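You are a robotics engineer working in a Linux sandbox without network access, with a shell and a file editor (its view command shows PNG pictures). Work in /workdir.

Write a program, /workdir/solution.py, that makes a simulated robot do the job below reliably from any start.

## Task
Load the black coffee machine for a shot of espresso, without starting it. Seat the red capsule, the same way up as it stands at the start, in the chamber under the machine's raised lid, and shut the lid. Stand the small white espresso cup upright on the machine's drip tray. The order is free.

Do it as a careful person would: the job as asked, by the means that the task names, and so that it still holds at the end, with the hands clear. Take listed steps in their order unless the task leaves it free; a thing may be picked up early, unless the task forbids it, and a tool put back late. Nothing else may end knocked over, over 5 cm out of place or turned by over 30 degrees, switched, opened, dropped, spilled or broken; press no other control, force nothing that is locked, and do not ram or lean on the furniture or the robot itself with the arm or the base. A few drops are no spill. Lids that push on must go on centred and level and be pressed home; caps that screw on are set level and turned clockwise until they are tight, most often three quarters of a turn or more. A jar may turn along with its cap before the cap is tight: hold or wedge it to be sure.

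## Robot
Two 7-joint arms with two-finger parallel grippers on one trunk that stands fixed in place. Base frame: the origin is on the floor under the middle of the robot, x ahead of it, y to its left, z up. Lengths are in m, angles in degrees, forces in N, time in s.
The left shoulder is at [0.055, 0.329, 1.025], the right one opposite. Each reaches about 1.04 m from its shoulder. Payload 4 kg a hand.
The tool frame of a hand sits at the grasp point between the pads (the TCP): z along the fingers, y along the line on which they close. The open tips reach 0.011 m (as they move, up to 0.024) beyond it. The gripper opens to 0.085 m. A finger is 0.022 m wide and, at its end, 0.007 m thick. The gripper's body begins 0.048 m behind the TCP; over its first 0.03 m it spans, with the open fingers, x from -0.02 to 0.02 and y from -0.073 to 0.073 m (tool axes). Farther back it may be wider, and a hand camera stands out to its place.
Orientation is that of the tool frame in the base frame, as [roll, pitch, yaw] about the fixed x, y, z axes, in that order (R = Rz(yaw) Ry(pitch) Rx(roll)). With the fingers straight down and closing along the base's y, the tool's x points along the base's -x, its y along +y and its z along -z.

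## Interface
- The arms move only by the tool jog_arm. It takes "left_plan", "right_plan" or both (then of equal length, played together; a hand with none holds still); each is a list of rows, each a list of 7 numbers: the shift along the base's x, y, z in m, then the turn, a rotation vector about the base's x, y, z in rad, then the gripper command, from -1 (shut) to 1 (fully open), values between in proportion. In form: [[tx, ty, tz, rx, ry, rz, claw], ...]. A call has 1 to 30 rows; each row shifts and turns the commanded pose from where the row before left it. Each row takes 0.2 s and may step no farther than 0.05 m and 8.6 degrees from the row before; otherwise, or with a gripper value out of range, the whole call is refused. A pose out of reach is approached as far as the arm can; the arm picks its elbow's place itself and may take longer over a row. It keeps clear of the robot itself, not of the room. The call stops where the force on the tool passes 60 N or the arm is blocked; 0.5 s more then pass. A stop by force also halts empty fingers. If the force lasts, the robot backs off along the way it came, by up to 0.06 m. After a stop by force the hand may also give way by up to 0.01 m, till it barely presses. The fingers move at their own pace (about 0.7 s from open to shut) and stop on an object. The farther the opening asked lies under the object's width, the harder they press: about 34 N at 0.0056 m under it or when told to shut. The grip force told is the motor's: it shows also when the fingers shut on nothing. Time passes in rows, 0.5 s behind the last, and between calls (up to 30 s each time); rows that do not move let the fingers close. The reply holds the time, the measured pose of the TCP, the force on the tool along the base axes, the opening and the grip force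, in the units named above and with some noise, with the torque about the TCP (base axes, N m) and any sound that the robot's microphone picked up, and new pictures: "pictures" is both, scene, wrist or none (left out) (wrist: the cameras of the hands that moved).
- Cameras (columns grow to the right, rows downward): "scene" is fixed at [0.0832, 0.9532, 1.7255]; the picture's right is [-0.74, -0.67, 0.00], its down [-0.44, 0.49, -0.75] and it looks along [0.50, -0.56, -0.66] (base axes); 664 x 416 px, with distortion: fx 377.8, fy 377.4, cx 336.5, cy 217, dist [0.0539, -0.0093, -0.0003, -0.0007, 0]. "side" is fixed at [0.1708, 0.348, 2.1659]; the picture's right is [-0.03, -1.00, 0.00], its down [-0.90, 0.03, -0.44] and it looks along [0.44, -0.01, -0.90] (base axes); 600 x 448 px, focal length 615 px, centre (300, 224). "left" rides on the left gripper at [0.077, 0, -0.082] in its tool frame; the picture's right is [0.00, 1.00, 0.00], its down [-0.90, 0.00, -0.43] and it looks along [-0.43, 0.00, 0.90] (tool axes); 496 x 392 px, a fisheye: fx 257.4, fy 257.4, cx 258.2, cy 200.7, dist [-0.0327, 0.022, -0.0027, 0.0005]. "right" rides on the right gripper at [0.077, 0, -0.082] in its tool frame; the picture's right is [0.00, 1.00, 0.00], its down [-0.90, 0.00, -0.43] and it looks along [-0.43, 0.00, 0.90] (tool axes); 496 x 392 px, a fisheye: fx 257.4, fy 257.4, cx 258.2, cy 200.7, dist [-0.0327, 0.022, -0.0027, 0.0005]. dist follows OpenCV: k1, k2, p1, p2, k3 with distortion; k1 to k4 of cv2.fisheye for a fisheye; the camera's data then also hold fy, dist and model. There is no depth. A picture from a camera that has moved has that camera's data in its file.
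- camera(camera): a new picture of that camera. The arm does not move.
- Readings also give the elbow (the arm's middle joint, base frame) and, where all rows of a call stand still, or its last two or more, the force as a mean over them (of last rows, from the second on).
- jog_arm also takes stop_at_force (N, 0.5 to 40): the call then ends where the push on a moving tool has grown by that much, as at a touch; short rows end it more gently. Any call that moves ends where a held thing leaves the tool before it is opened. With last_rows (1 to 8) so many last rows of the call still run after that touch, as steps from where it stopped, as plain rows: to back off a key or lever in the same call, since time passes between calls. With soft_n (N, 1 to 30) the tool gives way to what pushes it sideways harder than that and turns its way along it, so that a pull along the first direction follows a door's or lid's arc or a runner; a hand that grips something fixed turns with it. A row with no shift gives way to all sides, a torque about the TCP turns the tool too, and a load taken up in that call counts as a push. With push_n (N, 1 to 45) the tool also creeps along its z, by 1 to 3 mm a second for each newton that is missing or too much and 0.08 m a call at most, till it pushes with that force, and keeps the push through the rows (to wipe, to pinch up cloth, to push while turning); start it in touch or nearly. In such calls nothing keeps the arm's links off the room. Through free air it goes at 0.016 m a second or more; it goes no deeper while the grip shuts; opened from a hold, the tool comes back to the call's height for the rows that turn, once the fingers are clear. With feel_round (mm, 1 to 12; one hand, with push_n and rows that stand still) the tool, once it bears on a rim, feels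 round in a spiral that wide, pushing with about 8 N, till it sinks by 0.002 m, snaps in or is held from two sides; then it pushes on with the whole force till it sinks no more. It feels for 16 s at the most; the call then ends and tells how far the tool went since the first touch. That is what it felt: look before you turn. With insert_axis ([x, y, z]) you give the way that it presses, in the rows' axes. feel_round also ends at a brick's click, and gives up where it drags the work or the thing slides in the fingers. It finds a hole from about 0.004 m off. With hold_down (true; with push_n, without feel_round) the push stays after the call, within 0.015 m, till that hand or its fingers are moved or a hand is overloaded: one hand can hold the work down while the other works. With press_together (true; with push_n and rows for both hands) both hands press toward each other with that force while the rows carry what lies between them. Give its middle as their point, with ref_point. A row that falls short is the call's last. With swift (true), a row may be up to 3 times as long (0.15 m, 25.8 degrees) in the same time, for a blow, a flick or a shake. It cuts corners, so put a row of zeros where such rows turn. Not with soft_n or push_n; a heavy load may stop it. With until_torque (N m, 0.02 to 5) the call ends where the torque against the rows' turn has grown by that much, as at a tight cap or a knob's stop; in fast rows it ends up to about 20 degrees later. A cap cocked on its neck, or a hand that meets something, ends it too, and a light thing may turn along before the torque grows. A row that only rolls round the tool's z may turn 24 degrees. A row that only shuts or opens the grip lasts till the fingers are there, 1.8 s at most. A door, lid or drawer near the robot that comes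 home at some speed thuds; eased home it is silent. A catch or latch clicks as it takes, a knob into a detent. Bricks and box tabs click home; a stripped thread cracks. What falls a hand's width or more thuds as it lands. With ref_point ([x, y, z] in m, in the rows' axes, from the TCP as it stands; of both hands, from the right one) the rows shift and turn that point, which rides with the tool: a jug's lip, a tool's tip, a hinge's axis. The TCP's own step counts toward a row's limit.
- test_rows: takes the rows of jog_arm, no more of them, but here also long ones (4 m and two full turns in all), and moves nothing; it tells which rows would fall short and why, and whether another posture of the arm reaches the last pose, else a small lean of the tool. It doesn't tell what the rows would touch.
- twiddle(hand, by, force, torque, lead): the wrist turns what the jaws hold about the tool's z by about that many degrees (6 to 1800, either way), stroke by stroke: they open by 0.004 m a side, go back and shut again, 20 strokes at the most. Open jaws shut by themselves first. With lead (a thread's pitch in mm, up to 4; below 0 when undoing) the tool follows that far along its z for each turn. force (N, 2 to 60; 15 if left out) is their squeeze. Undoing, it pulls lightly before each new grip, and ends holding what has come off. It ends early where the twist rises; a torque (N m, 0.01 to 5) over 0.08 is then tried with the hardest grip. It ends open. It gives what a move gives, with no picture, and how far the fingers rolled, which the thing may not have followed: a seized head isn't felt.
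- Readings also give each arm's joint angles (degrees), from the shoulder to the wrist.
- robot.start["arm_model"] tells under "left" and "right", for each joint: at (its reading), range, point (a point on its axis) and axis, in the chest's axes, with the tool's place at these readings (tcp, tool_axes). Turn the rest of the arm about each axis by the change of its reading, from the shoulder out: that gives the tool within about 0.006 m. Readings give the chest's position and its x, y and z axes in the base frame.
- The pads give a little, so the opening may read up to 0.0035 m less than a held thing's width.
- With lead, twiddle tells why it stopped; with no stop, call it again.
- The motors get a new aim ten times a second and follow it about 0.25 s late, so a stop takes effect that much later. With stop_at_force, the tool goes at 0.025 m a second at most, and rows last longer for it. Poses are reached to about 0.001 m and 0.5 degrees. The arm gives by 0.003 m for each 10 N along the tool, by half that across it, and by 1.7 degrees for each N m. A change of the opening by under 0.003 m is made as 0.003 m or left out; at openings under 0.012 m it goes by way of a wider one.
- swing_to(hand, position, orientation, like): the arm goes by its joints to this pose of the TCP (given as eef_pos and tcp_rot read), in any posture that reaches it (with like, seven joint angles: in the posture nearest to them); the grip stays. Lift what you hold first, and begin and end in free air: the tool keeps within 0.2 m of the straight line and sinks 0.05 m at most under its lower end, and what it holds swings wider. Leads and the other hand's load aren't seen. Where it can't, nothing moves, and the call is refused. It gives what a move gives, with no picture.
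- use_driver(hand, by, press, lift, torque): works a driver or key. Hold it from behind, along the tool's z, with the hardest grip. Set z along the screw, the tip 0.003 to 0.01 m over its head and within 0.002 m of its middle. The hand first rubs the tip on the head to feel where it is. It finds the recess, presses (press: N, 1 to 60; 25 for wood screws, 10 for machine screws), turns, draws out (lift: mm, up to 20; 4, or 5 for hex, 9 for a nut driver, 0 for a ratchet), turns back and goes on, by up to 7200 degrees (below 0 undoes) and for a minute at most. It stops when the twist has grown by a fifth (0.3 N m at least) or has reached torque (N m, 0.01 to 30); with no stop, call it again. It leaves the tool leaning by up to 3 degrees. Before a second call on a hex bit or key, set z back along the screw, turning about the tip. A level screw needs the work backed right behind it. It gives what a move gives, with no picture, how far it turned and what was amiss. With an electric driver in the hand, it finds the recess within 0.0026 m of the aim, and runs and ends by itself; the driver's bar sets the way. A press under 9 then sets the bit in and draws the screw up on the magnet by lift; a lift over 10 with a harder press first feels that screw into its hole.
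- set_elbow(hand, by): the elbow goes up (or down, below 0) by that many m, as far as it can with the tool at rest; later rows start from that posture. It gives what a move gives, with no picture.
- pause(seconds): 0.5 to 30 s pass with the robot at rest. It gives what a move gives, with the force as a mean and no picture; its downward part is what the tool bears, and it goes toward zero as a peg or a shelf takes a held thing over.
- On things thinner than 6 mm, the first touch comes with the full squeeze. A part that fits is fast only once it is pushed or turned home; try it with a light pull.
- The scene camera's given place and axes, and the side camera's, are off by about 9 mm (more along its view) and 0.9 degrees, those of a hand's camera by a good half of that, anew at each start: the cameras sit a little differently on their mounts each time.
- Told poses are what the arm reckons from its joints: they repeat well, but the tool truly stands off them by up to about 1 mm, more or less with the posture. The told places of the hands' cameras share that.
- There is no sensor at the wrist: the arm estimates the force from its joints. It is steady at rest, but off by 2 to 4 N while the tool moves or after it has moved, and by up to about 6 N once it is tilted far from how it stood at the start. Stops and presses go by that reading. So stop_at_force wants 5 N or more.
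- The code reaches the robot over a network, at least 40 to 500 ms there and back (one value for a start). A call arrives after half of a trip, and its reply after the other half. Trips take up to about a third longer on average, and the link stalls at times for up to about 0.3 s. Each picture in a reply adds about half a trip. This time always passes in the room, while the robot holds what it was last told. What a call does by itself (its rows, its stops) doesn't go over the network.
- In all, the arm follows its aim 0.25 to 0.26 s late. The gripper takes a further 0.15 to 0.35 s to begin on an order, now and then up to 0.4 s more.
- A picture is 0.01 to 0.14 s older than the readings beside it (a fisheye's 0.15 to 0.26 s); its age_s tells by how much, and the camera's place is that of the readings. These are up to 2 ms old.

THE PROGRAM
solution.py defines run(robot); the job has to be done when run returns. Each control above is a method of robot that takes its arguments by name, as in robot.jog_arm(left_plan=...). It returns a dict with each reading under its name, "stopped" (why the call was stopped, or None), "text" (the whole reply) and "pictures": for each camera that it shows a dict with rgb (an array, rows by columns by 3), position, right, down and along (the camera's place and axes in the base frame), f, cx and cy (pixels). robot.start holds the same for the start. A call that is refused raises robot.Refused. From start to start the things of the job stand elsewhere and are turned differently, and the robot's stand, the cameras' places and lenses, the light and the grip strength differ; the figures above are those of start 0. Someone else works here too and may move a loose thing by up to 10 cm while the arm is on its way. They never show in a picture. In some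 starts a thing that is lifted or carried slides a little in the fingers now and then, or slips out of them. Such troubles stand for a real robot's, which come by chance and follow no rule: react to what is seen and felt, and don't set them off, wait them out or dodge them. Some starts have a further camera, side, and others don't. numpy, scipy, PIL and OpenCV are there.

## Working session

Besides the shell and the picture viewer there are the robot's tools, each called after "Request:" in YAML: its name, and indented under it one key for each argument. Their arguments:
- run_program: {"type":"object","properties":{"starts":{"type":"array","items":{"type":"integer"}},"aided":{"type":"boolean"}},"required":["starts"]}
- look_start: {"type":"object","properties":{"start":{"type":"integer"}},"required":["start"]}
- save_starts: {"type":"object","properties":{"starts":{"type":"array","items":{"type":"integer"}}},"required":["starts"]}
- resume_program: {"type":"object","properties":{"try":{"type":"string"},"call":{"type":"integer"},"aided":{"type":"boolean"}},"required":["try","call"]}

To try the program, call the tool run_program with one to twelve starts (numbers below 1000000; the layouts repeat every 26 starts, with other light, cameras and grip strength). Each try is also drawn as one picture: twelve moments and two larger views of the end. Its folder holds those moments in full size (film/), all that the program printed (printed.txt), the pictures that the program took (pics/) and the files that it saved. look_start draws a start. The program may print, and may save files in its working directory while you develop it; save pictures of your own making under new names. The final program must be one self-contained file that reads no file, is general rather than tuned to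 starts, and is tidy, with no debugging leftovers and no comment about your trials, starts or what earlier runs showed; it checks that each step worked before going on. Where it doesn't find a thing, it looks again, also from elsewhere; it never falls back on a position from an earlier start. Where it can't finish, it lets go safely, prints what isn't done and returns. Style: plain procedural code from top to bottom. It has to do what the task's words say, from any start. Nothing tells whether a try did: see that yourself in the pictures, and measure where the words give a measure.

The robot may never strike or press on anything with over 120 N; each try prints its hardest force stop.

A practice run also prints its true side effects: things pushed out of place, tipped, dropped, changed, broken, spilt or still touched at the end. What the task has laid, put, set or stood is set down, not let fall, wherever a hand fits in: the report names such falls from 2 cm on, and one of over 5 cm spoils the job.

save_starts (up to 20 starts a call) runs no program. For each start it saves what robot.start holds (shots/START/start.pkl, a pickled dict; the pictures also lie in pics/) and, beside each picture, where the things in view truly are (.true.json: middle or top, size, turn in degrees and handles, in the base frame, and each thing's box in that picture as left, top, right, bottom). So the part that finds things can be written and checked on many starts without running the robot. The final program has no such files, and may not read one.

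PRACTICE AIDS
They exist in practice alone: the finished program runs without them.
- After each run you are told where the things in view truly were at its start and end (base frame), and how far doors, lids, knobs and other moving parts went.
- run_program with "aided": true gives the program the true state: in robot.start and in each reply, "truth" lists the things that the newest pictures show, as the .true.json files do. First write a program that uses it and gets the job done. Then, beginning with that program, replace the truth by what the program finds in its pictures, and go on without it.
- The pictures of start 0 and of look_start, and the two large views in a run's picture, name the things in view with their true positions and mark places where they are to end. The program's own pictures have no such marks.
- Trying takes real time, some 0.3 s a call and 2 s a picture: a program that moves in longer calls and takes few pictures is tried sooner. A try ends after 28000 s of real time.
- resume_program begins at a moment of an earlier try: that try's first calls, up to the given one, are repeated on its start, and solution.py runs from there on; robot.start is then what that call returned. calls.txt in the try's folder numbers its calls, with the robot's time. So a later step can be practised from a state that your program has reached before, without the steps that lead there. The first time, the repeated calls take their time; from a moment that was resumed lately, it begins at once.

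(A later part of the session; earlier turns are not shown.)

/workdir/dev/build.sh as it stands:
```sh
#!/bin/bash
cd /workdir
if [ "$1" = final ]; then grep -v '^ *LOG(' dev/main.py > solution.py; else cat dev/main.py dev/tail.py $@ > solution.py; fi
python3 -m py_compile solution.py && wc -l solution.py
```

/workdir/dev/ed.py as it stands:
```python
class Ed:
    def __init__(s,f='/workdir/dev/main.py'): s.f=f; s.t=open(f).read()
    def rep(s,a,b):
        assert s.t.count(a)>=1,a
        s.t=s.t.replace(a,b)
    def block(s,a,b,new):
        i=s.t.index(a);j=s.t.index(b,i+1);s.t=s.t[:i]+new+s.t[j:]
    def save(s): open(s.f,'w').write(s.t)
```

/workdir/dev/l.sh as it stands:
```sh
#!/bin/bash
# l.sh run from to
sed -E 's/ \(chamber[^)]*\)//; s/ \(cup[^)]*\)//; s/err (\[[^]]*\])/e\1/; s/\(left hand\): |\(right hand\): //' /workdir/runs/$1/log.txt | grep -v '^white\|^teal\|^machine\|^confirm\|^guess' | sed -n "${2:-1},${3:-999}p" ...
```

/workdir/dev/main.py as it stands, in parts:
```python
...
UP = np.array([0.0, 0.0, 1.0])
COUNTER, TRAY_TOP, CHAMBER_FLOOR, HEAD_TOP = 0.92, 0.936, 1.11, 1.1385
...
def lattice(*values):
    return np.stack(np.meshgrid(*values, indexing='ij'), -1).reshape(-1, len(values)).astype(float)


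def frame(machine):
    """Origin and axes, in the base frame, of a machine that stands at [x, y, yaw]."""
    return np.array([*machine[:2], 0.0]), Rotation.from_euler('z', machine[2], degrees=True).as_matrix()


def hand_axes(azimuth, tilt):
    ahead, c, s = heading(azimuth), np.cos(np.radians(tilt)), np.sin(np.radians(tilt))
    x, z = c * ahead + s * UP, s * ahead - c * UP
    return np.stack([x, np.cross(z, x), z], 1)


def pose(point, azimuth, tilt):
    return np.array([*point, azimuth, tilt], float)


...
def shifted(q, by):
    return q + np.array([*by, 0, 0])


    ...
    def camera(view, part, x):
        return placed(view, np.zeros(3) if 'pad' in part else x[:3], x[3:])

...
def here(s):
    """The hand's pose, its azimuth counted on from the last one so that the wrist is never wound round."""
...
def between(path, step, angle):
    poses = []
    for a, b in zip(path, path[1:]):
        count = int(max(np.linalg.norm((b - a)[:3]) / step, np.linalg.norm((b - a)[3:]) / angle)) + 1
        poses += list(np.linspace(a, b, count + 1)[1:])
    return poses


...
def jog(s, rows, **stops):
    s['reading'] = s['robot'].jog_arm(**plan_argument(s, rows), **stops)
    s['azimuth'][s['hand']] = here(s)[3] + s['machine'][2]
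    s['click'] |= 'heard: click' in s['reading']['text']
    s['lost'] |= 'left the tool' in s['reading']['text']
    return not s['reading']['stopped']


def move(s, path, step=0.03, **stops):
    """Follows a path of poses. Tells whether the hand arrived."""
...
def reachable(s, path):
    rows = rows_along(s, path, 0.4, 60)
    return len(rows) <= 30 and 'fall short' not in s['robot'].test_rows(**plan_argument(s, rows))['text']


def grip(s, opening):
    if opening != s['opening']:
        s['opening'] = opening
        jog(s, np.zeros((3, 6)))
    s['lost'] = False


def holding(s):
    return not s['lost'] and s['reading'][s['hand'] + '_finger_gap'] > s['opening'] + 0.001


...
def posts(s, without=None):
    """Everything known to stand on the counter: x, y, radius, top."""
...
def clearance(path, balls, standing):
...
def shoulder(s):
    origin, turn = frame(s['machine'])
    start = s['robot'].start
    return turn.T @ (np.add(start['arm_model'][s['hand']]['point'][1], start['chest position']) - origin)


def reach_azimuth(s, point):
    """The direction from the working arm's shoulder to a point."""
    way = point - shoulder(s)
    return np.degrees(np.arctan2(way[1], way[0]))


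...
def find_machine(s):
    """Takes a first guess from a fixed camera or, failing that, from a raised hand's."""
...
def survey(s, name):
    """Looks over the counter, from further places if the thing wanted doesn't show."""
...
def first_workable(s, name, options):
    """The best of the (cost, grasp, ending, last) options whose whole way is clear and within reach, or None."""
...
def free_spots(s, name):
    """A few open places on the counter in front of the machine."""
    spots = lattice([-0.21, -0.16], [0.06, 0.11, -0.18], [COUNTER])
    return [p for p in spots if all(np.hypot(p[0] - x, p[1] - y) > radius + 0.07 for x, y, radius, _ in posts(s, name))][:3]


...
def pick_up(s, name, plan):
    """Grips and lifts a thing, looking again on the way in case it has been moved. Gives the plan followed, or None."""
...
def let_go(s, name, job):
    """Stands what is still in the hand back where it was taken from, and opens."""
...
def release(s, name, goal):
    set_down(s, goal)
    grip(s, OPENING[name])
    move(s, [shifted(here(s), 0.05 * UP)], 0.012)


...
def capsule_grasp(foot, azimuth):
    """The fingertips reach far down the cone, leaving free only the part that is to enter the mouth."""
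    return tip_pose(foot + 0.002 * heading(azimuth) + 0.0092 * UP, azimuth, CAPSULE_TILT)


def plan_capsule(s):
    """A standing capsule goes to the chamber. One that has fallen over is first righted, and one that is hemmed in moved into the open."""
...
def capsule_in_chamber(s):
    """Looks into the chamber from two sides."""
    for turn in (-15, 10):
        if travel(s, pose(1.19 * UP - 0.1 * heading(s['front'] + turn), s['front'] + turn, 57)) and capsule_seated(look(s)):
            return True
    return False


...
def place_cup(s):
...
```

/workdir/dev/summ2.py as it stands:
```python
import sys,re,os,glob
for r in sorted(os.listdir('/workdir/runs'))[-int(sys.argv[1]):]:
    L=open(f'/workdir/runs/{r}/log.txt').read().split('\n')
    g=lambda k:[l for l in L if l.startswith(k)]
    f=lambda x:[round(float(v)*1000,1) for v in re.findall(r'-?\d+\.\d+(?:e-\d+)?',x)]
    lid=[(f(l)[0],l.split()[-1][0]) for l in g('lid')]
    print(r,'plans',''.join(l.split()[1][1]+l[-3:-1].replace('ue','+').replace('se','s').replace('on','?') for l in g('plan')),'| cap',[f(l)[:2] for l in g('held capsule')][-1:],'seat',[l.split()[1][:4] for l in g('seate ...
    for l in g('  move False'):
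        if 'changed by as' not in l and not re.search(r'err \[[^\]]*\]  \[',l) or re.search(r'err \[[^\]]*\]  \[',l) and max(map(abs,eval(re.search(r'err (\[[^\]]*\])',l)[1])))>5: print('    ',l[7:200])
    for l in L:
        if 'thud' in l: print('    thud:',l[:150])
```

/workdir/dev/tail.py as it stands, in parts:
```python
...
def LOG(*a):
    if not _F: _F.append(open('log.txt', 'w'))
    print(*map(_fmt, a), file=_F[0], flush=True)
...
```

```bash
cd /workdir; python3 dev/summ2.py 8 | cut -c1-260; dev/l.sh 023_start144 1 400 | grep -v '  look\|  grip' | uniq -c -w 12 | sed -n 5,75p | cut -c5-190
```

```text
023_start108 plans a+u+ | cap [[0.4, -0.2]] seat ['0.86'] cup [[1.4, -0.2, -2.0]] lid [(7.6, 'F'), (2.8, 'T')] unreach 0
023_start109 plans a+u+usu+ | cap [[-1.3, -0.7]] seat ['0.93'] cup [[3.0, 0.2, -2.7]] lid [(6.2, 'F'), (1.4, 'T')] unreach 0
     False [-0.139,0.001,1.006,-12.0,66.0] err [-10.3,-39.3,28.8,13.7,-0.1]  [175,-68,97,85,127,115,-109] (-0.1 -0.9 0.4) 0.0592 76.0 
023_start111 plans a+u+u+ | cap [[0.2, -0.1]] seat ['0.93'] cup [[2.2, 0.4, -4.3]] lid [(5.6, 'F'), (0.9, 'T')] unreach 0
     False [-0.194,-0.142,1.015,-36.5,66.0] err [-0.6,0.6,-4.9,0.0,0.1] 5 (left hand): the held thing left the tool; the comman [-67,64,-86,118,-63,-13,128] (0.7 1.6 -2.5) 0.0495 60.9 
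023_start114 plans a+u+ | cap [[0.7, 0.0]] seat ['0.91'] cup [[3.8, -0.2, -4.3]] lid [(4.0, 'F'), (-0.7, 'T')] unreach 0
023_start141 plans a+a+u+ | cap [[0.7, -0.3]] seat ['0.93'] cup [[2.8, -0.6, -4.2]] lid [(5.4, 'F'), (0.5, 'T')] unreach 0
     False [-0.061,-0.004,1.183,19.623,57.0] err [-76.5,40.9,-106.0,0.1,-0.4] 8 (right hand): the held thing left the tool; the comma [56,38,53,86,19,26,-61] (1.1 -0.2 -0.4) 0.0259 39.8 thud
    thud:   move False [-0.061,-0.004,1.183,19.623,57.0] err [-76.5,40.9,-106.0,0.1,-0.4] 8 (right hand): the held thing left the tool; the comma [56,38,53,86,1
023_start143 plans a+u+ | cap [[-0.4, 0.4]] seat ['0.94'] cup [[3.6, 0.4, -4.2]] lid [(6.1, 'F'), (1.3, 'T')] unreach 0
023_start144 plans a+a+asa+asasu+a+asa+asa+asa+asas | cap [] seat [] cup [[3.2, 0.6, -3.2]] lid [] unreach 48
     False [-0.061,-0.004,1.183,20.987,57.0] err [-74.6,39.9,-93.0,0.0,-0.1] 13 (right hand): the held thing left the tool; the comm [60,51,73,75,-22,33,-31] (-1.0 -2.9 1.8) 0.0264 37.8 thud
     False [-0.061,-0.004,1.183,20.987,57.0] err [-75.4,40.2,-105.2,0.3,0.0] 10 (right hand): the held thing left the tool; the comm [60,52,73,77,-25,31,-29] (-0.3 -1.1 -0.8) 0.0257 59.2 
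    thud:   move False [-0.061,-0.004,1.183,20.987,57.0] err [-74.6,39.9,-93.0,0.0,-0.1] 13 (right hand): the held thing left the tool; the comm [60,51,73,75,-2
023_start148 plans a+u+ | cap [[0.4, 0.9]] seat ['0.92'] cup [[2.5, 0.0, -4.5]] lid [(5.7, 'F'), (0.9, 'T')] unreach 0
  1   move True [-0.268,0.02,1.001,40.0,57.0] e[0.1,-0.3,-0.3,-0.1,-0.1]  [72,41,59,105,-21,1,-20] (-0.8 -1.8 0.5) 0.0604 26.9 
  1 capsule (1.0019 [-0.2466,0.0393,0.92] 0 0) (1.0 0.79) 0.8539
  1   move True [-0.255,0.032,0.951,40.0,57.0] e[0.2,-0.2,0.3,-0.2,-0.1]  [66,45,52,105,-22,-4,-22] (0.7 -1.9 2.7) 0.06 30.3 
  1 capsule (1.0067 [-0.2479,0.0392,0.92] 0 0) (1.01 0.72) 0.854
  1   move True [-0.255,0.031,0.991,40.0,57.0] e[0.1,-0.3,-0.6,0.2,0.3]  [67,41,55,104,-20,0,-20] (-1.3 -2.6 2.1) 0.0296 34.5 
  1   move False [-0.061,-0.004,1.183,20.987,57.0] e[-74.6,39.9,-93.0,0.0,-0.1] 13 the held thing left the tool; the comm [60,51,73,75,-22,33,-31] (-1.0 -2.9 1.8) 0.0264 37.8 thud
  1   move True [-0.36,-0.06,1.21,20.987,45.0] e[0.5,-0.3,-0.2,0.0,0.2]  [94,36,91,75,-10,66,-38] (-0.2 -1.2 -1.2) 0.0852 42.8 
  1 cup [-0.2085,-0.2034,0.92] 0.9792
  1 capsule (0.988 [-0.1391,0.0251,0.92] 0 0) (0.99 0.87) 0.9026
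  1 plan capsule {place=[-0.1391,0.0251,0.92] lean=0 azimuth=0} ([-0.1478,0.0178,0.951,40.0,57.0] [-0.0105,-0.004,1.1605,20.9868,57.0] True)
  1   move True [-0.161,0.007,1.001,40.0,57.0] e[0.8,0.5,-0.5,-0.2,0.0]  [48,36,41,101,-16,-4,-12] (0.3 -2.6 0.7) 0.06 48.8 
  1 capsule (1.0187 [-0.1412,0.0263,0.92] 0 0) (1.02 0.82) 0.8676
  1   move True [-0.15,0.019,0.951,40.0,57.0] e[-0.7,0.4,0.4,-0.1,0.0]  [43,42,36,101,-16,-9,-14] (-1.9 -2.0 1.8) 0.06 52.2 
  1 capsule (1.0176 [-0.1404,0.0264,0.92] 0 0) (1.02 0.75) 0.8601
  1   move True [-0.148,0.018,0.991,40.0,57.0] e[0.3,-0.1,0.4,-0.1,0.0]  [44,38,39,99,-16,-4,-12] (-0.2 -2.3 0.1) 0.0296 56.6 
  1   move False [-0.061,-0.004,1.183,20.987,57.0] e[-75.4,40.2,-105.2,0.3,0.0] 10 the held thing left the tool; the comm [60,52,73,77,-25,31,-29] (-0.3 -1.1 -0.8) 0.0257 59.2 
  1   move True [-0.36,-0.06,1.21,20.987,45.0] e[-0.9,-0.0,0.8,0.0,-0.1]  [93,37,93,74,-12,67,-36] (0.3 -3.1 -0.4) 0.0848 64.8 
  1 cup [-0.2085,-0.203,0.92] 0.9375
  1 capsule (0.9308 [-0.1324,0.0365,0.92] 100 60) (0.87 0.89) 0.9308
  6   unreachable [-0.2162,0.0576,0.9537,20.9868,63.0]
  1 plan capsule {place=[-0.1324,0.0365,0.92] lean=100 azimuth=60} ([-0.1326,0.0361,0.9528,60.0,25.0] [-0.2058,0.0616,0.9528,20.9868,25.0] False)
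  1   move True [-0.137,0.029,1.003,60.0,25.0] e[0.0,-0.3,-0.6,-0.1,0.2]  [28,46,44,58,-41,62,25] (-1.1 -1.2 1.1) 0.06 73.0 
  1 capsule (1.0545 [-0.1338,0.0379,0.92] 100 60) (0.84 0.71) 1.0545
  1   move True [-0.134,0.038,0.953,60.0,25.0] e[-0.2,0.5,-0.2,0.3,0.1]  [27,49,41,60,-42,56,27] (-1.1 -1.6 -0.1) 0.06 76.5 
  1 capsule (1.0382 [-0.1337,0.0379,0.92] 100 60) (0.86 0.75) 1.0382
  2   move True [-0.133,0.036,0.993,60.0,25.0] e[0.1,-0.4,-0.2,-0.1,0.0]  [27,48,42,56,-40,62,24] (-1.5 -2.2 -1.9) 0.0296 81.2 
  1   move False [-0.206,0.062,0.945,20.987,25.0] e[0.0,-0.0,8.3,0.1,-0.2] 9 the force on the tool changed by as muc [45,57,59,54,-34,65,-28] (-1.0 -1.5 2.2) 0.0296 86.7 
  2   move True [-0.206,0.062,1.003,21.15,25.2] e[-0.1,0.8,0.4,0.0,0.0]  [43,54,59,47,-32,72,-29] (-1.1 -1.7 -1.5) 0.0604 90.7 
  1 cup [-0.2088,-0.2032,0.92] 0.9375
  1 capsule (0.9349 [-0.2049,0.063,0.92] 0 0) (0.93 0.85) 0.9266
  1 plan capsule {place=[-0.2049,0.063,0.92] lean=0 azimuth=0} ([-0.2136,0.0557,0.951,40.0,57.0] [-0.0105,-0.004,1.1605,20.9868,57.0] True)
  1   move True [-0.226,0.045,1.001,40.0,57.0] e[-0.2,0.1,0.2,-0.1,-0.2]  [62,41,53,99,-16,2,-22] (-1.3 -1.7 1.6) 0.06 101.2 
  1 capsule (0.9799 [-0.2067,0.0618,0.92] 100 20) (0.9 0.85) 0.9799
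  6   unreachable [-0.2162,0.0576,0.9537,20.9868,63.0]
  1 plan capsule {place=[-0.2067,0.0618,0.92] lean=100 azimuth=20} ([-0.2071,0.0617,0.9528,20.0,25.0] [-0.2058,0.0616,0.9528,20.9868,25.0] False)
  1   move True [-0.215,0.059,1.003,20.0,25.0] e[0.6,0.8,0.0,-0.0,0.3]  [43,52,52,49,-25,70,-34] (-1.7 -1.6 -0.4) 0.06 106.1 
  1 capsule (1.0441 [-0.2064,0.0621,0.92] 100 20) (0.85 0.71) 1.0441
  1   move True [-0.207,0.062,0.953,20.0,25.0] e[-1.5,-0.7,0.4,0.1,-0.1]  [43,55,50,53,-25,64,-33] (-1.1 -2.3 1.7) 0.06 109.5 
  1 capsule (1.0323 [-0.2059,0.0617,0.92] 100 20) (0.85 0.73) 1.0323
  2   move True [-0.207,0.062,0.993,20.0,25.0] e[0.2,-0.3,0.7,-0.0,-0.1]  [41,53,50,48,-24,70,-34] (-1.1 -0.4 0.5) 0.0299 113.9 
  1   move False [-0.206,0.062,0.945,20.987,25.0] e[-1.0,-0.3,8.0,0.1,-0.1] 8 the force on the tool changed by as muc [43,54,50,54,-26,63,-32] (-0.7 -1.3 2.2) 0.0299 118.1 
  2   move True [-0.207,0.061,1.003,21.05,24.9] e[0.5,-0.2,0.1,0.0,0.0]  [41,52,51,47,-25,71,-32] (-0.9 -1.9 0.5) 0.0604 122.0 
  1 cup [-0.2087,-0.2036,0.92] 0.9375
  1 capsule (0.9366 [-0.2053,0.0623,0.92] 100 20) (0.93 0.85) 0.9366
  6   unreachable [-0.2162,0.0576,0.9537,20.9868,63.0]
  1 plan capsule {place=[-0.2053,0.0623,0.92] lean=100 azimuth=20} ([-0.2057,0.0621,0.9528,20.0,25.0] [-0.2058,0.0616,0.9528,20.9868,25.0] False)
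  1   move True [-0.214,0.059,1.003,20.0,25.0] e[0.4,0.5,-0.6,-0.2,0.1]  [43,52,52,48,-25,70,-34] (-0.9 -2.8 -0.1) 0.0604 134.5 
  1 capsule (1.0494 [-0.2056,0.0633,0.92] 100 20) (0.85 0.73) 1.0494
  1   move True [-0.206,0.063,0.953,20.0,25.0] e[-0.3,-0.2,0.2,-0.1,0.1]  [43,55,50,53,-25,64,-33] (-0.2 -1.9 0.1) 0.0604 137.9 
  1 capsule (1.0406 [-0.2056,0.0634,0.92] 100 20) (0.86 0.74) 1.0406
  2   move True [-0.206,0.062,0.993,20.0,25.0] e[0.2,-0.3,0.4,-0.0,-0.1]  [41,53,50,47,-24,70,-34] (-0.2 -1.3 -2.4) 0.0296 142.3 
  1   move False [-0.206,0.062,0.945,20.987,25.0] e[-0.3,0.1,8.1,0.2,0.1] 8 the force on the tool changed by as muc [43,54,50,54,-26,63,-31] (0.0 -2.0 2.0) 0.0296 146.5 
  2   move True [-0.206,0.062,1.003,21.207,25.1] e[0.3,0.0,0.5,0.0,-0.0]  [41,52,51,47,-24,71,-32] (-1.1 -1.6 -0.6) 0.0604 150.2 
  1 cup [-0.2084,-0.2036,0.92] 0.9375
  1 capsule (0.945 [-0.2035,0.0625,0.92] 0 0) (0.94 0.85) 0.936
  1 plan cup {place=[-0.2084,-0.2036,0.92] lean=0 azimuth=15.0} ([-0.2112,-0.2026,0.975,-20.0,66.0] [-0.0129,-0.0006,0.991,12.0,66.0] True)
  1   move True [-0.228,-0.196,1.025,-20.0,66.0] e[0.2,-0.4,-1.0,0.0,0.2]  [81,64,85,98,0,50,-80] (0.8 -1.2 1.3) 0.0852 159.0 
  1 cup [-0.2099,-0.2027,0.92] 0.9167
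  1   move True [-0.213,-0.202,0.975,-20.0,66.0] e[0.2,-0.4,-0.3,0.0,0.2]  [78,68,81,101,-2,44,-82] (1.0 -1.0 1.7) 0.0852 162.6 
  1 cup [-0.2099,-0.2027,0.92] 0.9583
  2   move True [-0.211,-0.203,1.015,-20.0,66.0] e[0.5,-0.0,-0.2,-0.4,0.3]  [78,65,84,100,0,47,-80] (0.8 -2.5 -1.6) 0.0597 167.0 
  1 held cup [0.0032,0.0006,-0.0032] 0.7292
  1   move True [-0.016,-0.001,1.006,12.0,66.0] e[0.3,0.1,0.1,-0.3,0.1]  [48,61,65,77,0,16,-62] (-0.1 -2.5 -0.5) 0.0597 177.2 
  1   move False [-0.016,-0.001,0.986,12.0,66.0] e[0.5,-1.2,5.0,-0.3,0.0] 11 the force on the tool changed by as mu [48,63,65,78,0,15,-62] (0.2 -4.9 3.9) 0.0597 180.2 
  1   move True [-0.124,-0.001,1.036,12.244,65.901] e[-0.5,-0.1,0.7,0.2,-0.0]  [64,58,71,86,1,21,-64] (1.6 -2.4 2.1) 0.0784 185.4 
  1 cup [-0.0108,-0.0015,0.936] 0.875
  1   move True [-0.36,-0.06,1.21,20.987,45.0] e[-0.2,-0.3,0.3,-0.3,-0.1]  [90,27,74,74,7,66,-51] (0.0 -2.4 0.6) 0.0852 190.8 
  1 cup [-0.0094,-0.0016,0.936] 0.875
  1 capsule (0.9344 [-0.204,0.0629,0.92] 0 0) (0.93 0.84) 0.9342
  1 plan capsule {place=[-0.204,0.0629,0.92] lean=0 azimuth=0} ([-0.2127,0.0556,0.951,40.0,57.0] [-0.0105,-0.004,1.1605,20.9868,57.0] True)
  1   move True [-0.226,0.045,1.001,40.0,57.0] e[-0.2,-0.6,0.2,0.1,0.0]  [62,41,51,99,3,1,-42] (-0.9 -2.9 1.1) 0.0604 196.9 
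```

View /workdir/runs/023_start144/film.png

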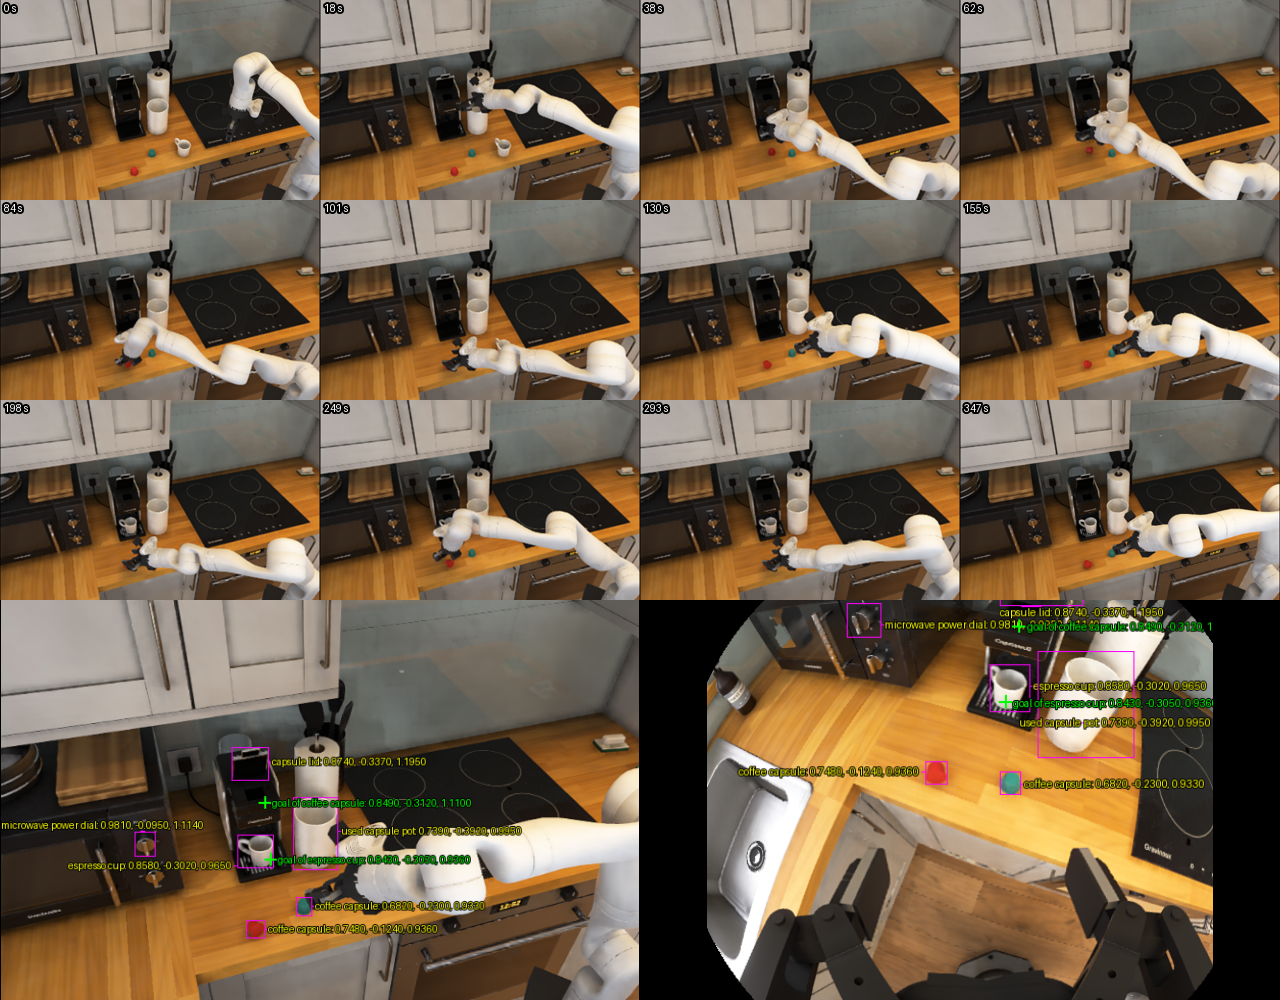

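```bash
cd /workdir; for d in runs/02[0-3]*; do echo -n "${d#runs/} "; grep 'grip 0.026' $d/log.txt | head -2 | awk '{printf "%s/%s ", $3,$4}'; grep 'grip 0.05 ' $d/log.txt | head -1 | awk '{printf " cup %s/%s ", $3,$4}'; grep -c 'left the tool' $d/log.txt; done; sed -n 12,22p runs/023_start144/calls.txt; ls dev; cat dev/x3.py
```

```text
020_start11 0.0297/20.3  cup 0.0592/41.3 0
020_start13 0.0295/17.8  cup 0.0592/26.8 0
020_start14 0.0301/16.6  cup 0.0592/30.6 0
020_start16 0.03/18.1  cup 0.0597/31.8 0
020_start17 0.0296/18.0  cup 0.0588/38.6 0
020_start18 0.0299/20.7  cup 0.0592/35.3 0
020_start2 0.0295/20.1  cup 0.0593/34.7 1
020_start9 0.0295/16.7  cup 0.0592/29.9 0
021_start123 0.0296/18.0  cup 0.0588/29.3 0
021_start124 0.0296/17.2  cup 0.0592/40.1 0
021_start125 0.03/20.3  cup 0.0592/30.8 0
021_start126 0.0296/17.0  cup 0.0592/37.4 0
021_start127 0.0296/19.0  cup 0.0592/28.8 0
021_start129 0.03/17.7  cup 0.0593/31.6 0
022_start104 0.03/18.7  cup 0.0595/34.4 0
022_start105 0.0296/17.8  cup 0.0597/28.7 0
022_start107 0.0295/18.1 0.0295/18.8  cup 0.0592/32.6 1
022_start108 0.0295/16.6  cup 0.0593/36.7 0
022_start109 0.0294/17.9  cup 0.0592/31.9 1
022_start110 0.0299/18.4  cup 0.0585/30.4 0
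022_start111 0.0297/17.9  cup 0.0597/29.7 0
022_start112 0.0297/20.1  cup 0.0592/33.3 1
022_start114 0.0296/18.2  cup 0.0595/31.2 0
022_start116 0.0296/21.3 0.0296/16.3  cup 0.0592/36.1 1
022_start119 0.0296/19.0  cup 0.0592/36.3 0
022_start128 0.0296/17.9  cup 0.0592/38.4 0
023_start108 0.03/16.6  cup 0.0593/38.3 0
023_start109 0.0294/17.1  cup 0.0595/33.0 0
023_start111 0.03/18.0  cup 0.0597/33.2 1
023_start114 0.0296/17.3  cup 0.0595/32.4 0
023_start141 0.0301/16.8 0.0296/17.0  cup 0.0592/35.7 1
023_start143 0.0297/20.2  cup 0.0592/36.2 0
023_start144 0.0296/17.2 0.0296/17.3  cup 0.0597/29.1 2
023_start148 0.0296/18.4  cup 0.0592/32.4 0
12 23.8 s jog_arm
13 24.1 s test_rows
14 26.9 s jog_arm
15 27.2 s camera
16 30.3 s jog_arm
17 30.6 s camera
18 32.7 s jog_arm
19 34.5 s jog_arm
20 37.8 s jog_arm
21 39.8 s jog_arm
22 42.8 s jog_arm
aided.py
ba.py
build.sh
c4.pkl
d.sh
data.py
ed.py
fits.pkl
hand.py
hand2.py
l.sh
lg.sh
lib.py
m0.png
m1.png
m2.png
main.py
main_v022.py
mk.py
mont.py
s0.png
s1.png
s2.png
summ.py
summ2.py
t1.py
t10.py
t11.py
t12.py
t13.py
t14.py
t2.py
t3.py
t4.py
t5.py
t6.py
t7.py
t8.py
t9.py
tail.py
v.py
wire.py
x1.py
x2.py
x3.py
z.png
z2.py
zoom.py


def red_truth(s):
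    o, M = frame(s['machine'])
    for t in s['reading']['truth']:
        if t['name'] == 'coffee capsule':
            p = M.T @ (np.array(t['centre']) - o)
            if np.linalg.norm(p[:2] - [-.176, -.06]) > .01: return p, t['tilt'], round(wrap(t['yaw'] - s['machine'][2]))


def run(robot):
    rng = np.random.default_rng(int(robot.start['left_eef_pos'][0] * 1e4 + robot.start['pictures']['scene']['rgb'].sum()))
    s = dict(robot=robot, reading=robot.start, hand=None, opening=0.085, click=False, lost=False, neighbours=[], cup=None, capsule=None,
             azimuth={hand: 180 * np.sign(arm['at'][6] * arm['axis'][6][2]) for hand, arm in robot.start['arm_model'].items()})
    try:
        find_machine(s)
        fails = 0
        for k in range(14):
            if not survey(s, 'capsule'): LOG('DROP gone', red_truth(s)); return
            LOG('DROP seen', s['capsule'], red_truth(s))
            job = pick_up(s, 'capsule', plan_capsule)
            if job is None:
                fails += 1; LOG('DROP pick failed')
                if fails > 2: return
            elif job['last']:
                path = between([here(s), *job['carry']], .02, 6)
                n = int(rng.integers(1, len(path) * FRACTION))
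                if rng.random() < .6: path, n = [np.r_[rng.uniform(-.2, -.15), rng.uniform(.04, .1), 0.975, rng.uniform(-70, 70), rng.uniform(-12, -5)]], 1
                move(s, path[:n], .02); grip(s, .045); jog(s, np.zeros((5, 6)))
                LOG('DROP from', here(s), '->', red_truth(s))
            else:
                ok = move(s, job['carry'], .018); LOG('DROP turned', ok, holding(s), red_truth(s))
                release(s, 'capsule', job['goal']); LOG('DROP stood', red_truth(s))
    finally: pickle.dump(_pics, open('pics.pkl', 'wb'))
FRACTION = 0.8
```

```bash
cd /workdir; grep '^machine' runs/023_start144/log.txt | tail -1; cat > dev/x4.py <<'EOF'


def run(robot):
    s = dict(robot=robot, reading=robot.start, hand='right', opening=0.06, click=False, lost=False, neighbours=[], cup=None, capsule=None, failed=[],
             azimuth={'right': 0}, machine=np.array([0.849, -0.312, -45]), mount=np.zeros(6), front=21)
    q = here(s)
    def tell(tag):
        r = s['reading']; o, M = frame(s['machine'])
        t = [x for x in robot.camera(camera='right')['truth'] if x['name'] == 'coffee capsule']
        t = [(np.round((M.T @ (np.array(x['centre']) - o) - here(s)[:3]) * 1000).tolist(), x.get('tilt')) for x in t if np.linalg.norm((M.T @ (np.array(x['centre']) - o))[:2] - [-.176, -.06]) > .01]
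        print(tag, r['time_s'], np.round(here(s), 3), r['right_finger_gap'], r['right_finger_force'], t, s['lost'])
    grip(s, SQ); tell('grip')
    move(s, [shifted(q, .04 * UP)], .01); tell('lift')
    goal = capsule_grasp((HEAD_TOP - 0.009) * UP, s['front'])
    ending = [shifted(goal, way) for way in ([-.13, .04, -0.165], [-.12, .04, 0.02], [-0.05, 0, 0.023])]
    move(s, ending, .018); tell('carry')
    if not s['lost']:
        move(s, ending[::-1][1:], .018); tell('back')
        move(s, ending[1:], .018); tell('again')
SQ = 0.02
EOF
bash dev/build.sh dev/x4.py
```

```text
machine [0.8499,-0.3126,-45.2922,-0.0047,0.0002,0.0012,-0.0088,0.0118,-0.0027] 291 12
1045 solution.py
```

Request:
resume_program:
  try: "023_start144"
  call: 17
  aided: true

```text
start 144: the program ran to its end; ended at 39 s after 6 calls; force stops 0; side effects: none; picture: runs/024_start144/film.png
truly, at the start (base frame, m): coffee capsule middle [0.703, -0.109, 0.933], turned -145.0 degrees; capsule chamber top [0.849, -0.312, 1.11], turned -45.0 degrees; capsule lid middle [0.874, -0.337, 1.195], turned to 62.0 degrees (shut 0.0, open 80.0); espresso cup middle [0.574, -0.314, 0.949], turned -28.0 degrees; coffee machine drip tray top [0.843, -0.305, 0.936], turned -45.0 degrees; hob power key middle [0.374, -0.508, 0.926], slid to -0.0 (shut 0.0, open 0.002); hob minus key middle [0.346, -0.537, 0.926], slid to -0.0 (shut 0.0, open 0.002); hob plus key middle [0.317, -0.565, 0.926], slid to -0.0 (shut 0.0, open 0.002); oven mode dial middle [0.374, -0.423, 0.82], turned to 0.0 degrees (shut 0.0, open 270.0); hob one zone key middle [0.275, -0.607, 0.926], slid to -0.0 (shut 0.0, open 0.002); coffee capsule middle [0.682, -0.23, 0.933], turned -45.0 degrees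; hob two zone key middle [0.247, -0.636, 0.926], slid to -0.0 (shut 0.0, open 0.002); used capsule pot middle [0.739, -0.392, 0.995], turned -45.0 degrees; hob three zone key middle [0.218, -0.664, 0.926], slid to -0.0 (shut 0.0, open 0.002); hob four zone key middle [0.19, -0.692, 0.926], slid to -0.0 (shut 0.0, open 0.002)
truly, at the end (base frame, m): coffee capsule middle [0.768, -0.213, 0.933], turned -161.0 degrees; capsule chamber top [0.849, -0.312, 1.11], turned -45.0 degrees; capsule lid middle [0.874, -0.337, 1.195], turned to 62.0 degrees (shut 0.0, open 80.0); espresso cup middle [0.574, -0.314, 0.949], turned -28.0 degrees; coffee machine drip tray top [0.843, -0.305, 0.936], turned -45.0 degrees; coffee capsule middle [0.682, -0.23, 0.933], turned -45.0 degrees; microwave power dial middle [0.981, -0.095, 1.114], turned to 180.0 degrees (shut 0.0, open 180.0); used capsule pot middle [0.739, -0.392, 0.995], turned -45.0 degrees; microwave timer dial middle [0.981, -0.095, 1.017], turned to -0.0 degrees (shut 0.0, open 300.0); coffee key middle [0.919, -0.382, 1.137], slid to -0.0 (shut 0.0, open 0.002); capsule coffee machine middle [0.928, -0.391, 1.03], turned -135.0 degrees; kitchen roll middle [0.799, -0.516, 1.04], turned -45.0 degrees; kitchen roll holder middle [0.799, -0.516, 1.057], turned -45.0 degrees; coffee machine water tank middle [1.017, -0.479, 1.027], turned -135.0 degrees; bread board middle [1.163, -0.194, 1.198], turned -45.0 degrees; bread board middle [1.163, -0.194, 1.214], turned -45.0 degrees
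truly, parts that move: capsule lid turns from 0 (shut) to 80 (open) degrees: 62 at the start, 62 to 62 on the way, 62 at the end; hob power key slides from 0 (shut) to 2 (open) mm: -0 at the start, -0 to -0 on the way, -0 at the end; hob minus key slides from 0 (shut) to 2 (open) mm: -0 at the start, -0 to -0 on the way, -0 at the end; hob plus key slides from 0 (shut) to 2 (open) mm: -0 at the start, -0 to -0 on the way, -0 at the end; oven mode dial turns from 0 (shut) to 270 (open) degrees: 0 at the start, 0 to 0 on the way, 0 at the end; hob one zone key slides from 0 (shut) to 2 (open) mm: -0 at the start, -0 to -0 on the way, -0 at the end; hob two zone key slides from 0 (shut) to 2 (open) mm: -0 at the start, -0 to -0 on the way, -0 at the end; hob three zone key slides from 0 (shut) to 2 (open) mm: -0 at the start, -0 to -0 on the way, -0 at the end
grip 32.9 [-0.255  0.033  0.951 39.468 56.9  ] 0.0296 29.1 [([8.0, 7.0, -18.0], 0)] False
lift 35.3 [-0.255  0.034  0.991 39.551 56.9  ] 0.0296 29.8 [([8.0, 7.0, -19.0], 0)] False
carry 38.9 [-0.135  0.035  1.089 21.284 57.1  ] 0.018 0.1 [([8.0, -22.0, -156.0], 0)] True
```

```bash
cd /workdir; grep '^plan\|unreach' runs/023_start109/log.txt | cut -c1-170; cd dev; cat > /tmp/e3.py <<'EOF'
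from ed import Ed
e=Ed()
e.block("def awkwardness(s, q):","# ---------------------------------------------------------------- step 1",'''def stretch(s, q):
    """How far a pose puts the wrist from the shoulder."""
    return np.linalg.norm(q[:3] - 0.31 * hand_axes(*q[3:])[:, 2] - shoulder(s))


def awkwardness(s, q):
    """A cost for a grasp that turns the hand far from the arm's line, folds the elbow tightly or has failed before."""
    turn = abs(q[3] - 0.6 * reach_azimuth(s, q[:3]))
    failures = sum((np.abs(q - other) < [0.04, 0.04, 0.04, 25, 10]).all() for other in s['failed'])
    return turn + 0.1 * max(0, turn - 45) * q[4] + 3000 * max(0, 0.28 - stretch(s, q)) + 200 * failures


''')
e.rep("0.1 * max(0, turn - 45) * q[4]","6 * max(0, turn - 45) * (q[4] > 45)")
e.rep("        if min(room, clearance(ending[:1], balls, others)) > 0.003:","        if min(room, clearance(ending[:1], balls, others)) > 0.003 and max(stretch(s, hover), stretch(s, ending[0])) < 0.725:")
e.rep('''    """A few open places on the counter in front of the machine."""
    spots = lattice([-0.21, -0.16], [0.06, 0.11, -0.18], [COUNTER])
    return [p for p in spots if all(np.hypot(p[0] - x, p[1] - y) > radius + 0.07 for x, y, radius, _ in posts(s, name))][:3]
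''','''    """Open places on the counter in front of the machine."""
    spots = lattice([-0.16, -0.21], [0.06, 0.11, -0.18, -0.25], [COUNTER])
    return [p for p in spots if all(np.hypot(p[0] - x, p[1] - y) > radius + 0.07 for x, y, radius, _ in posts(s, name))]
''')
e.rep("for tilts in ((-10, 63), (5, 63), (25, 25))]","for tilts in ((-10, 63), (5, 66), (15, 70), (25, 25))]")
e.rep("for tilts in ((60, -10), (64, 6))]","for tilts in ((60, -10), (66, 6))]")
e.block("    staged = []\n    for spot in free_spots(s, 'capsule'):","def held_capsule",'''    staged = []
    for spot in free_spots(s, 'capsule'):
        for along, on_pads, azimuth, tilt, final_tilt in holds:
            point, swing = flange + along * axis, abs(final_tilt - tilt)
            grasp = pose(point - hand_axes(azimuth, tilt) @ on_pads, azimuth, tilt)
            goal = pose(spot + (0.018 if swing else point[2] - place[2]) * UP - hand_axes(s['front'], final_tilt) @ on_pads, s['front'], final_tilt)
            useful = swing or (np.linalg.norm(spot - shoulder(s)) < 0.66 and np.linalg.norm(spot - place) > 0.04)
            if useful and abs(azimuth) < (250 if tilt <= 5 else 100):
                staged.append((75 - swing if swing else 300, grasp, [shifted(goal, 0.05 * UP), shifted(goal, 0.01 * UP), goal], False))
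    return first_workable(s, 'capsule', direct) or first_workable(s, 'capsule', staged)


''')
e.rep("for spot in free_spots(s, 'cup') if","for spot in free_spots(s, 'cup')[:3] if")
e.rep('''    for _ in range(5):
        if not survey(s, 'capsule'):
            return capsule_in_chamber(s)
''','''    for _ in range(8):
        if not survey(s, 'capsule'):
            return capsule_in_chamber(s)
        if not plan_capsule(s):
            return False
''')
e.rep("""def place_cup(s):
    for _ in range(4):""","""def place_cup(s):
    for _ in range(5):""")
e.save()
EOF
PYTHONPATH=. python3 /tmp/e3.py && bash build.sh; grep -n "" ../runs/023_start144/calls.txt | sed -n 30,40p
```

```text
plan capsule {place=[-0.2482,0.0431,0.92] lean=0 azimuth=0} ([-0.2568,0.0359,0.951,40.0,57.0] [-0.0106,-0.004,1.1605,20.8575,57.0] True)
plan cup {place=[-0.2053,-0.2444,0.92] lean=0 azimuth=66.0} ([-0.206,-0.2473,0.975,76.0,66.0] [-0.029,0.0006,0.991,-12.0,66.0] True)
plan cup {place=[-0.2049,-0.2466,0.92] lean=0 azimuth=69.0} ([-0.2076,-0.2478,0.975,24.0,25.0] [-0.213,0.0603,0.975,-5.0,25.0] False)
plan cup {place=[-0.1354,-0.2238,0.92] lean=0 azimuth=66.0} ([-0.1382,-0.2249,0.975,21.0,66.0] [-0.013,-0.0002,0.991,3.0,66.0] True)
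1031 solution.py
30:30 54.9 s jog_arm
31:31 56.6 s jog_arm
32:32 59.2 s jog_arm
33:33 61.8 s jog_arm
34:34 64.8 s jog_arm
35:35 65.1 s camera
36:36 67.5 s jog_arm
37:37 67.8 s test_rows
38:38 68.1 s test_rows
39:39 68.5 s test_rows
40:40 68.7 s test_rows
```

```bash
cd /workdir; cat > dev/x3.py <<'EOF'


def red_truth(s):
    o, M = frame(s['machine'])
    for t in s['robot'].camera(camera=s['hand'])['truth']:
        if t['name'] == 'coffee capsule':
            p = M.T @ (np.array(t['centre']) - o)
            if np.linalg.norm(p[:2] - [-.176, -.06]) > .01: return np.round(p, 3), t['tilt']


def run(robot):
    rng = np.random.default_rng(int(robot.start['left_eef_pos'][0] * 1e4 + robot.start['pictures']['scene']['rgb'].sum()))
    s = dict(robot=robot, reading=robot.start, hand=None, opening=0.085, click=False, lost=False, neighbours=[], cup=None, capsule=None, failed=[],
             azimuth={hand: 180 * np.sign(arm['at'][6] * arm['axis'][6][2]) for hand, arm in robot.start['arm_model'].items()})
    try:
        find_machine(s)
        fails, cupped = 0, False
        for k in range(16):
            if not survey(s, 'capsule'): LOG('DROP gone', red_truth(s)); return
            LOG('DROP seen', s['capsule'], red_truth(s))
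            if not plan_capsule(s):
                LOG('DROP no plan', s['capsule'], cupped)
                if cupped: return
                cupped = True; LOG('DROP cup', place_cup(s)); continue
            job = pick_up(s, 'capsule', plan_capsule)
            if job is None:
                fails += 1; LOG('DROP pick failed')
                if fails > 3: return
            elif job['last']:
                for _ in range(20):
                    t = rng.choice([5, 15])
                    path = [np.r_[rng.uniform(-.2, -.12), rng.uniform(.02, .1), 0.985, s['front'] + rng.uniform(-110, 110), t]]
                    if clearance(path, job['balls'], posts(s, 'capsule')) > .01 and reachable(s, path): break
                else: path = job['carry'][:-1]
                if rng.random() < .4:
                    path = between([here(s), *job['carry']], .02, 6); path = path[:int(rng.integers(len(path) * .5, len(path) * .85))]
                else:
                    path = [shifted(here(s), .02 * UP), shifted(path[-1], .03 * UP)] if len(path) == 1 else path
                move(s, path, .02); grip(s, .045); jog(s, np.zeros((5, 6)))
                LOG('DROP from', here(s), '->', red_truth(s))
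            else:
                ok = move(s, job['carry'], .018)
                if ok and holding(s): release(s, 'capsule', job['goal'])
                else: let_go(s, 'capsule', job)
                LOG('DROP stood', ok, red_truth(s))
    finally: pickle.dump(_pics, open('pics.pkl', 'wb'))
EOF
bash dev/build.sh; cat > dev/d.sh <<'EOF'
cd /workdir; for r in $(ls runs | tail -$1); do echo $r; grep '^DROP\|unreach\|^plan\|move False' runs/$r/log.txt | grep -v 'True)$\|DROP seen\|changed by' | sed -E 's/(\.[0-9]{3})[0-9]/\1/g; s/place=|lean=|azimuth=//g; s/from \[.*\] ->/->/' | cut -c1-135| uniq -c -w 13 | cut -c5- ; done
EOF
```

```text
1031 solution.py
```

Request:
run_program:
  starts: [144]

```text
start 144: the program ran to its end; ended at 136 s after 67 calls; force stops 0; side effects: none; picture: runs/025_start144/film.png
truly, at the start (base frame, m): coffee capsule middle [0.703, -0.109, 0.933], turned -145.0 degrees; capsule chamber top [0.849, -0.312, 1.11], turned -45.0 degrees; capsule lid middle [0.874, -0.337, 1.195], turned to 62.0 degrees (shut 0.0, open 80.0); espresso cup middle [0.574, -0.314, 0.949], turned -28.0 degrees; coffee machine drip tray top [0.843, -0.305, 0.936], turned -45.0 degrees; hob power key middle [0.374, -0.508, 0.926], slid to -0.0 (shut 0.0, open 0.002); hob minus key middle [0.346, -0.537, 0.926], slid to -0.0 (shut 0.0, open 0.002); hob plus key middle [0.317, -0.565, 0.926], slid to -0.0 (shut 0.0, open 0.002); oven mode dial middle [0.374, -0.423, 0.82], turned to 0.0 degrees (shut 0.0, open 270.0); hob one zone key middle [0.275, -0.607, 0.926], slid to -0.0 (shut 0.0, open 0.002); coffee capsule middle [0.682, -0.23, 0.933], turned -45.0 degrees; hob two zone key middle [0.247, -0.636, 0.926], slid to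 -0.0 (shut 0.0, open 0.002); used capsule pot middle [0.739, -0.392, 0.995], turned -45.0 degrees; hob three zone key middle [0.218, -0.664, 0.926], slid to -0.0 (shut 0.0, open 0.002); hob four zone key middle [0.19, -0.692, 0.926], slid to -0.0 (shut 0.0, open 0.002)
truly, at the end (base frame, m): coffee capsule middle [0.848, -0.313, 1.123], turned -164.0 degrees; capsule chamber top [0.849, -0.312, 1.11], turned -45.0 degrees; capsule lid middle [0.853, -0.316, 1.147], turned to -0.0 degrees (shut 0.0, open 80.0); espresso cup middle [0.857, -0.3, 0.965], turned 4.0 degrees; coffee machine drip tray top [0.843, -0.305, 0.936], turned -45.0 degrees; coffee capsule middle [0.682, -0.23, 0.933], turned -45.0 degrees; used capsule pot middle [0.739, -0.392, 0.995], turned -45.0 degrees; microwave power dial middle [0.981, -0.095, 1.114], turned to 180.0 degrees (shut 0.0, open 180.0)
truly, parts that move: capsule lid turns from 0 (shut) to 80 (open) degrees: 62 at the start, -0 to 62 on the way, -0 at the end; hob power key slides from 0 (shut) to 2 (open) mm: -0 at the start, -0 to -0 on the way, -0 at the end; hob minus key slides from 0 (shut) to 2 (open) mm: -0 at the start, -0 to -0 on the way, -0 at the end; hob plus key slides from 0 (shut) to 2 (open) mm: -0 at the start, -0 to -0 on the way, -0 at the end; oven mode dial turns from 0 (shut) to 270 (open) degrees: 0 at the start, 0 to 0 on the way, 0 at the end; hob one zone key slides from 0 (shut) to 2 (open) mm: -0 at the start, -0 to -0 on the way, -0 at the end; hob two zone key slides from 0 (shut) to 2 (open) mm: -0 at the start, -0 to -0 on the way, -0 at the end; hob three zone key slides from 0 (shut) to 2 (open) mm: -0 at the start, -0 to -0 on the way, -0 at the end
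Done: cup on the tray, capsule seated, lid shut.
```

```bash
cd /workdir; bash dev/build.sh dev/x3.py
```

```text
1077 solution.py
```

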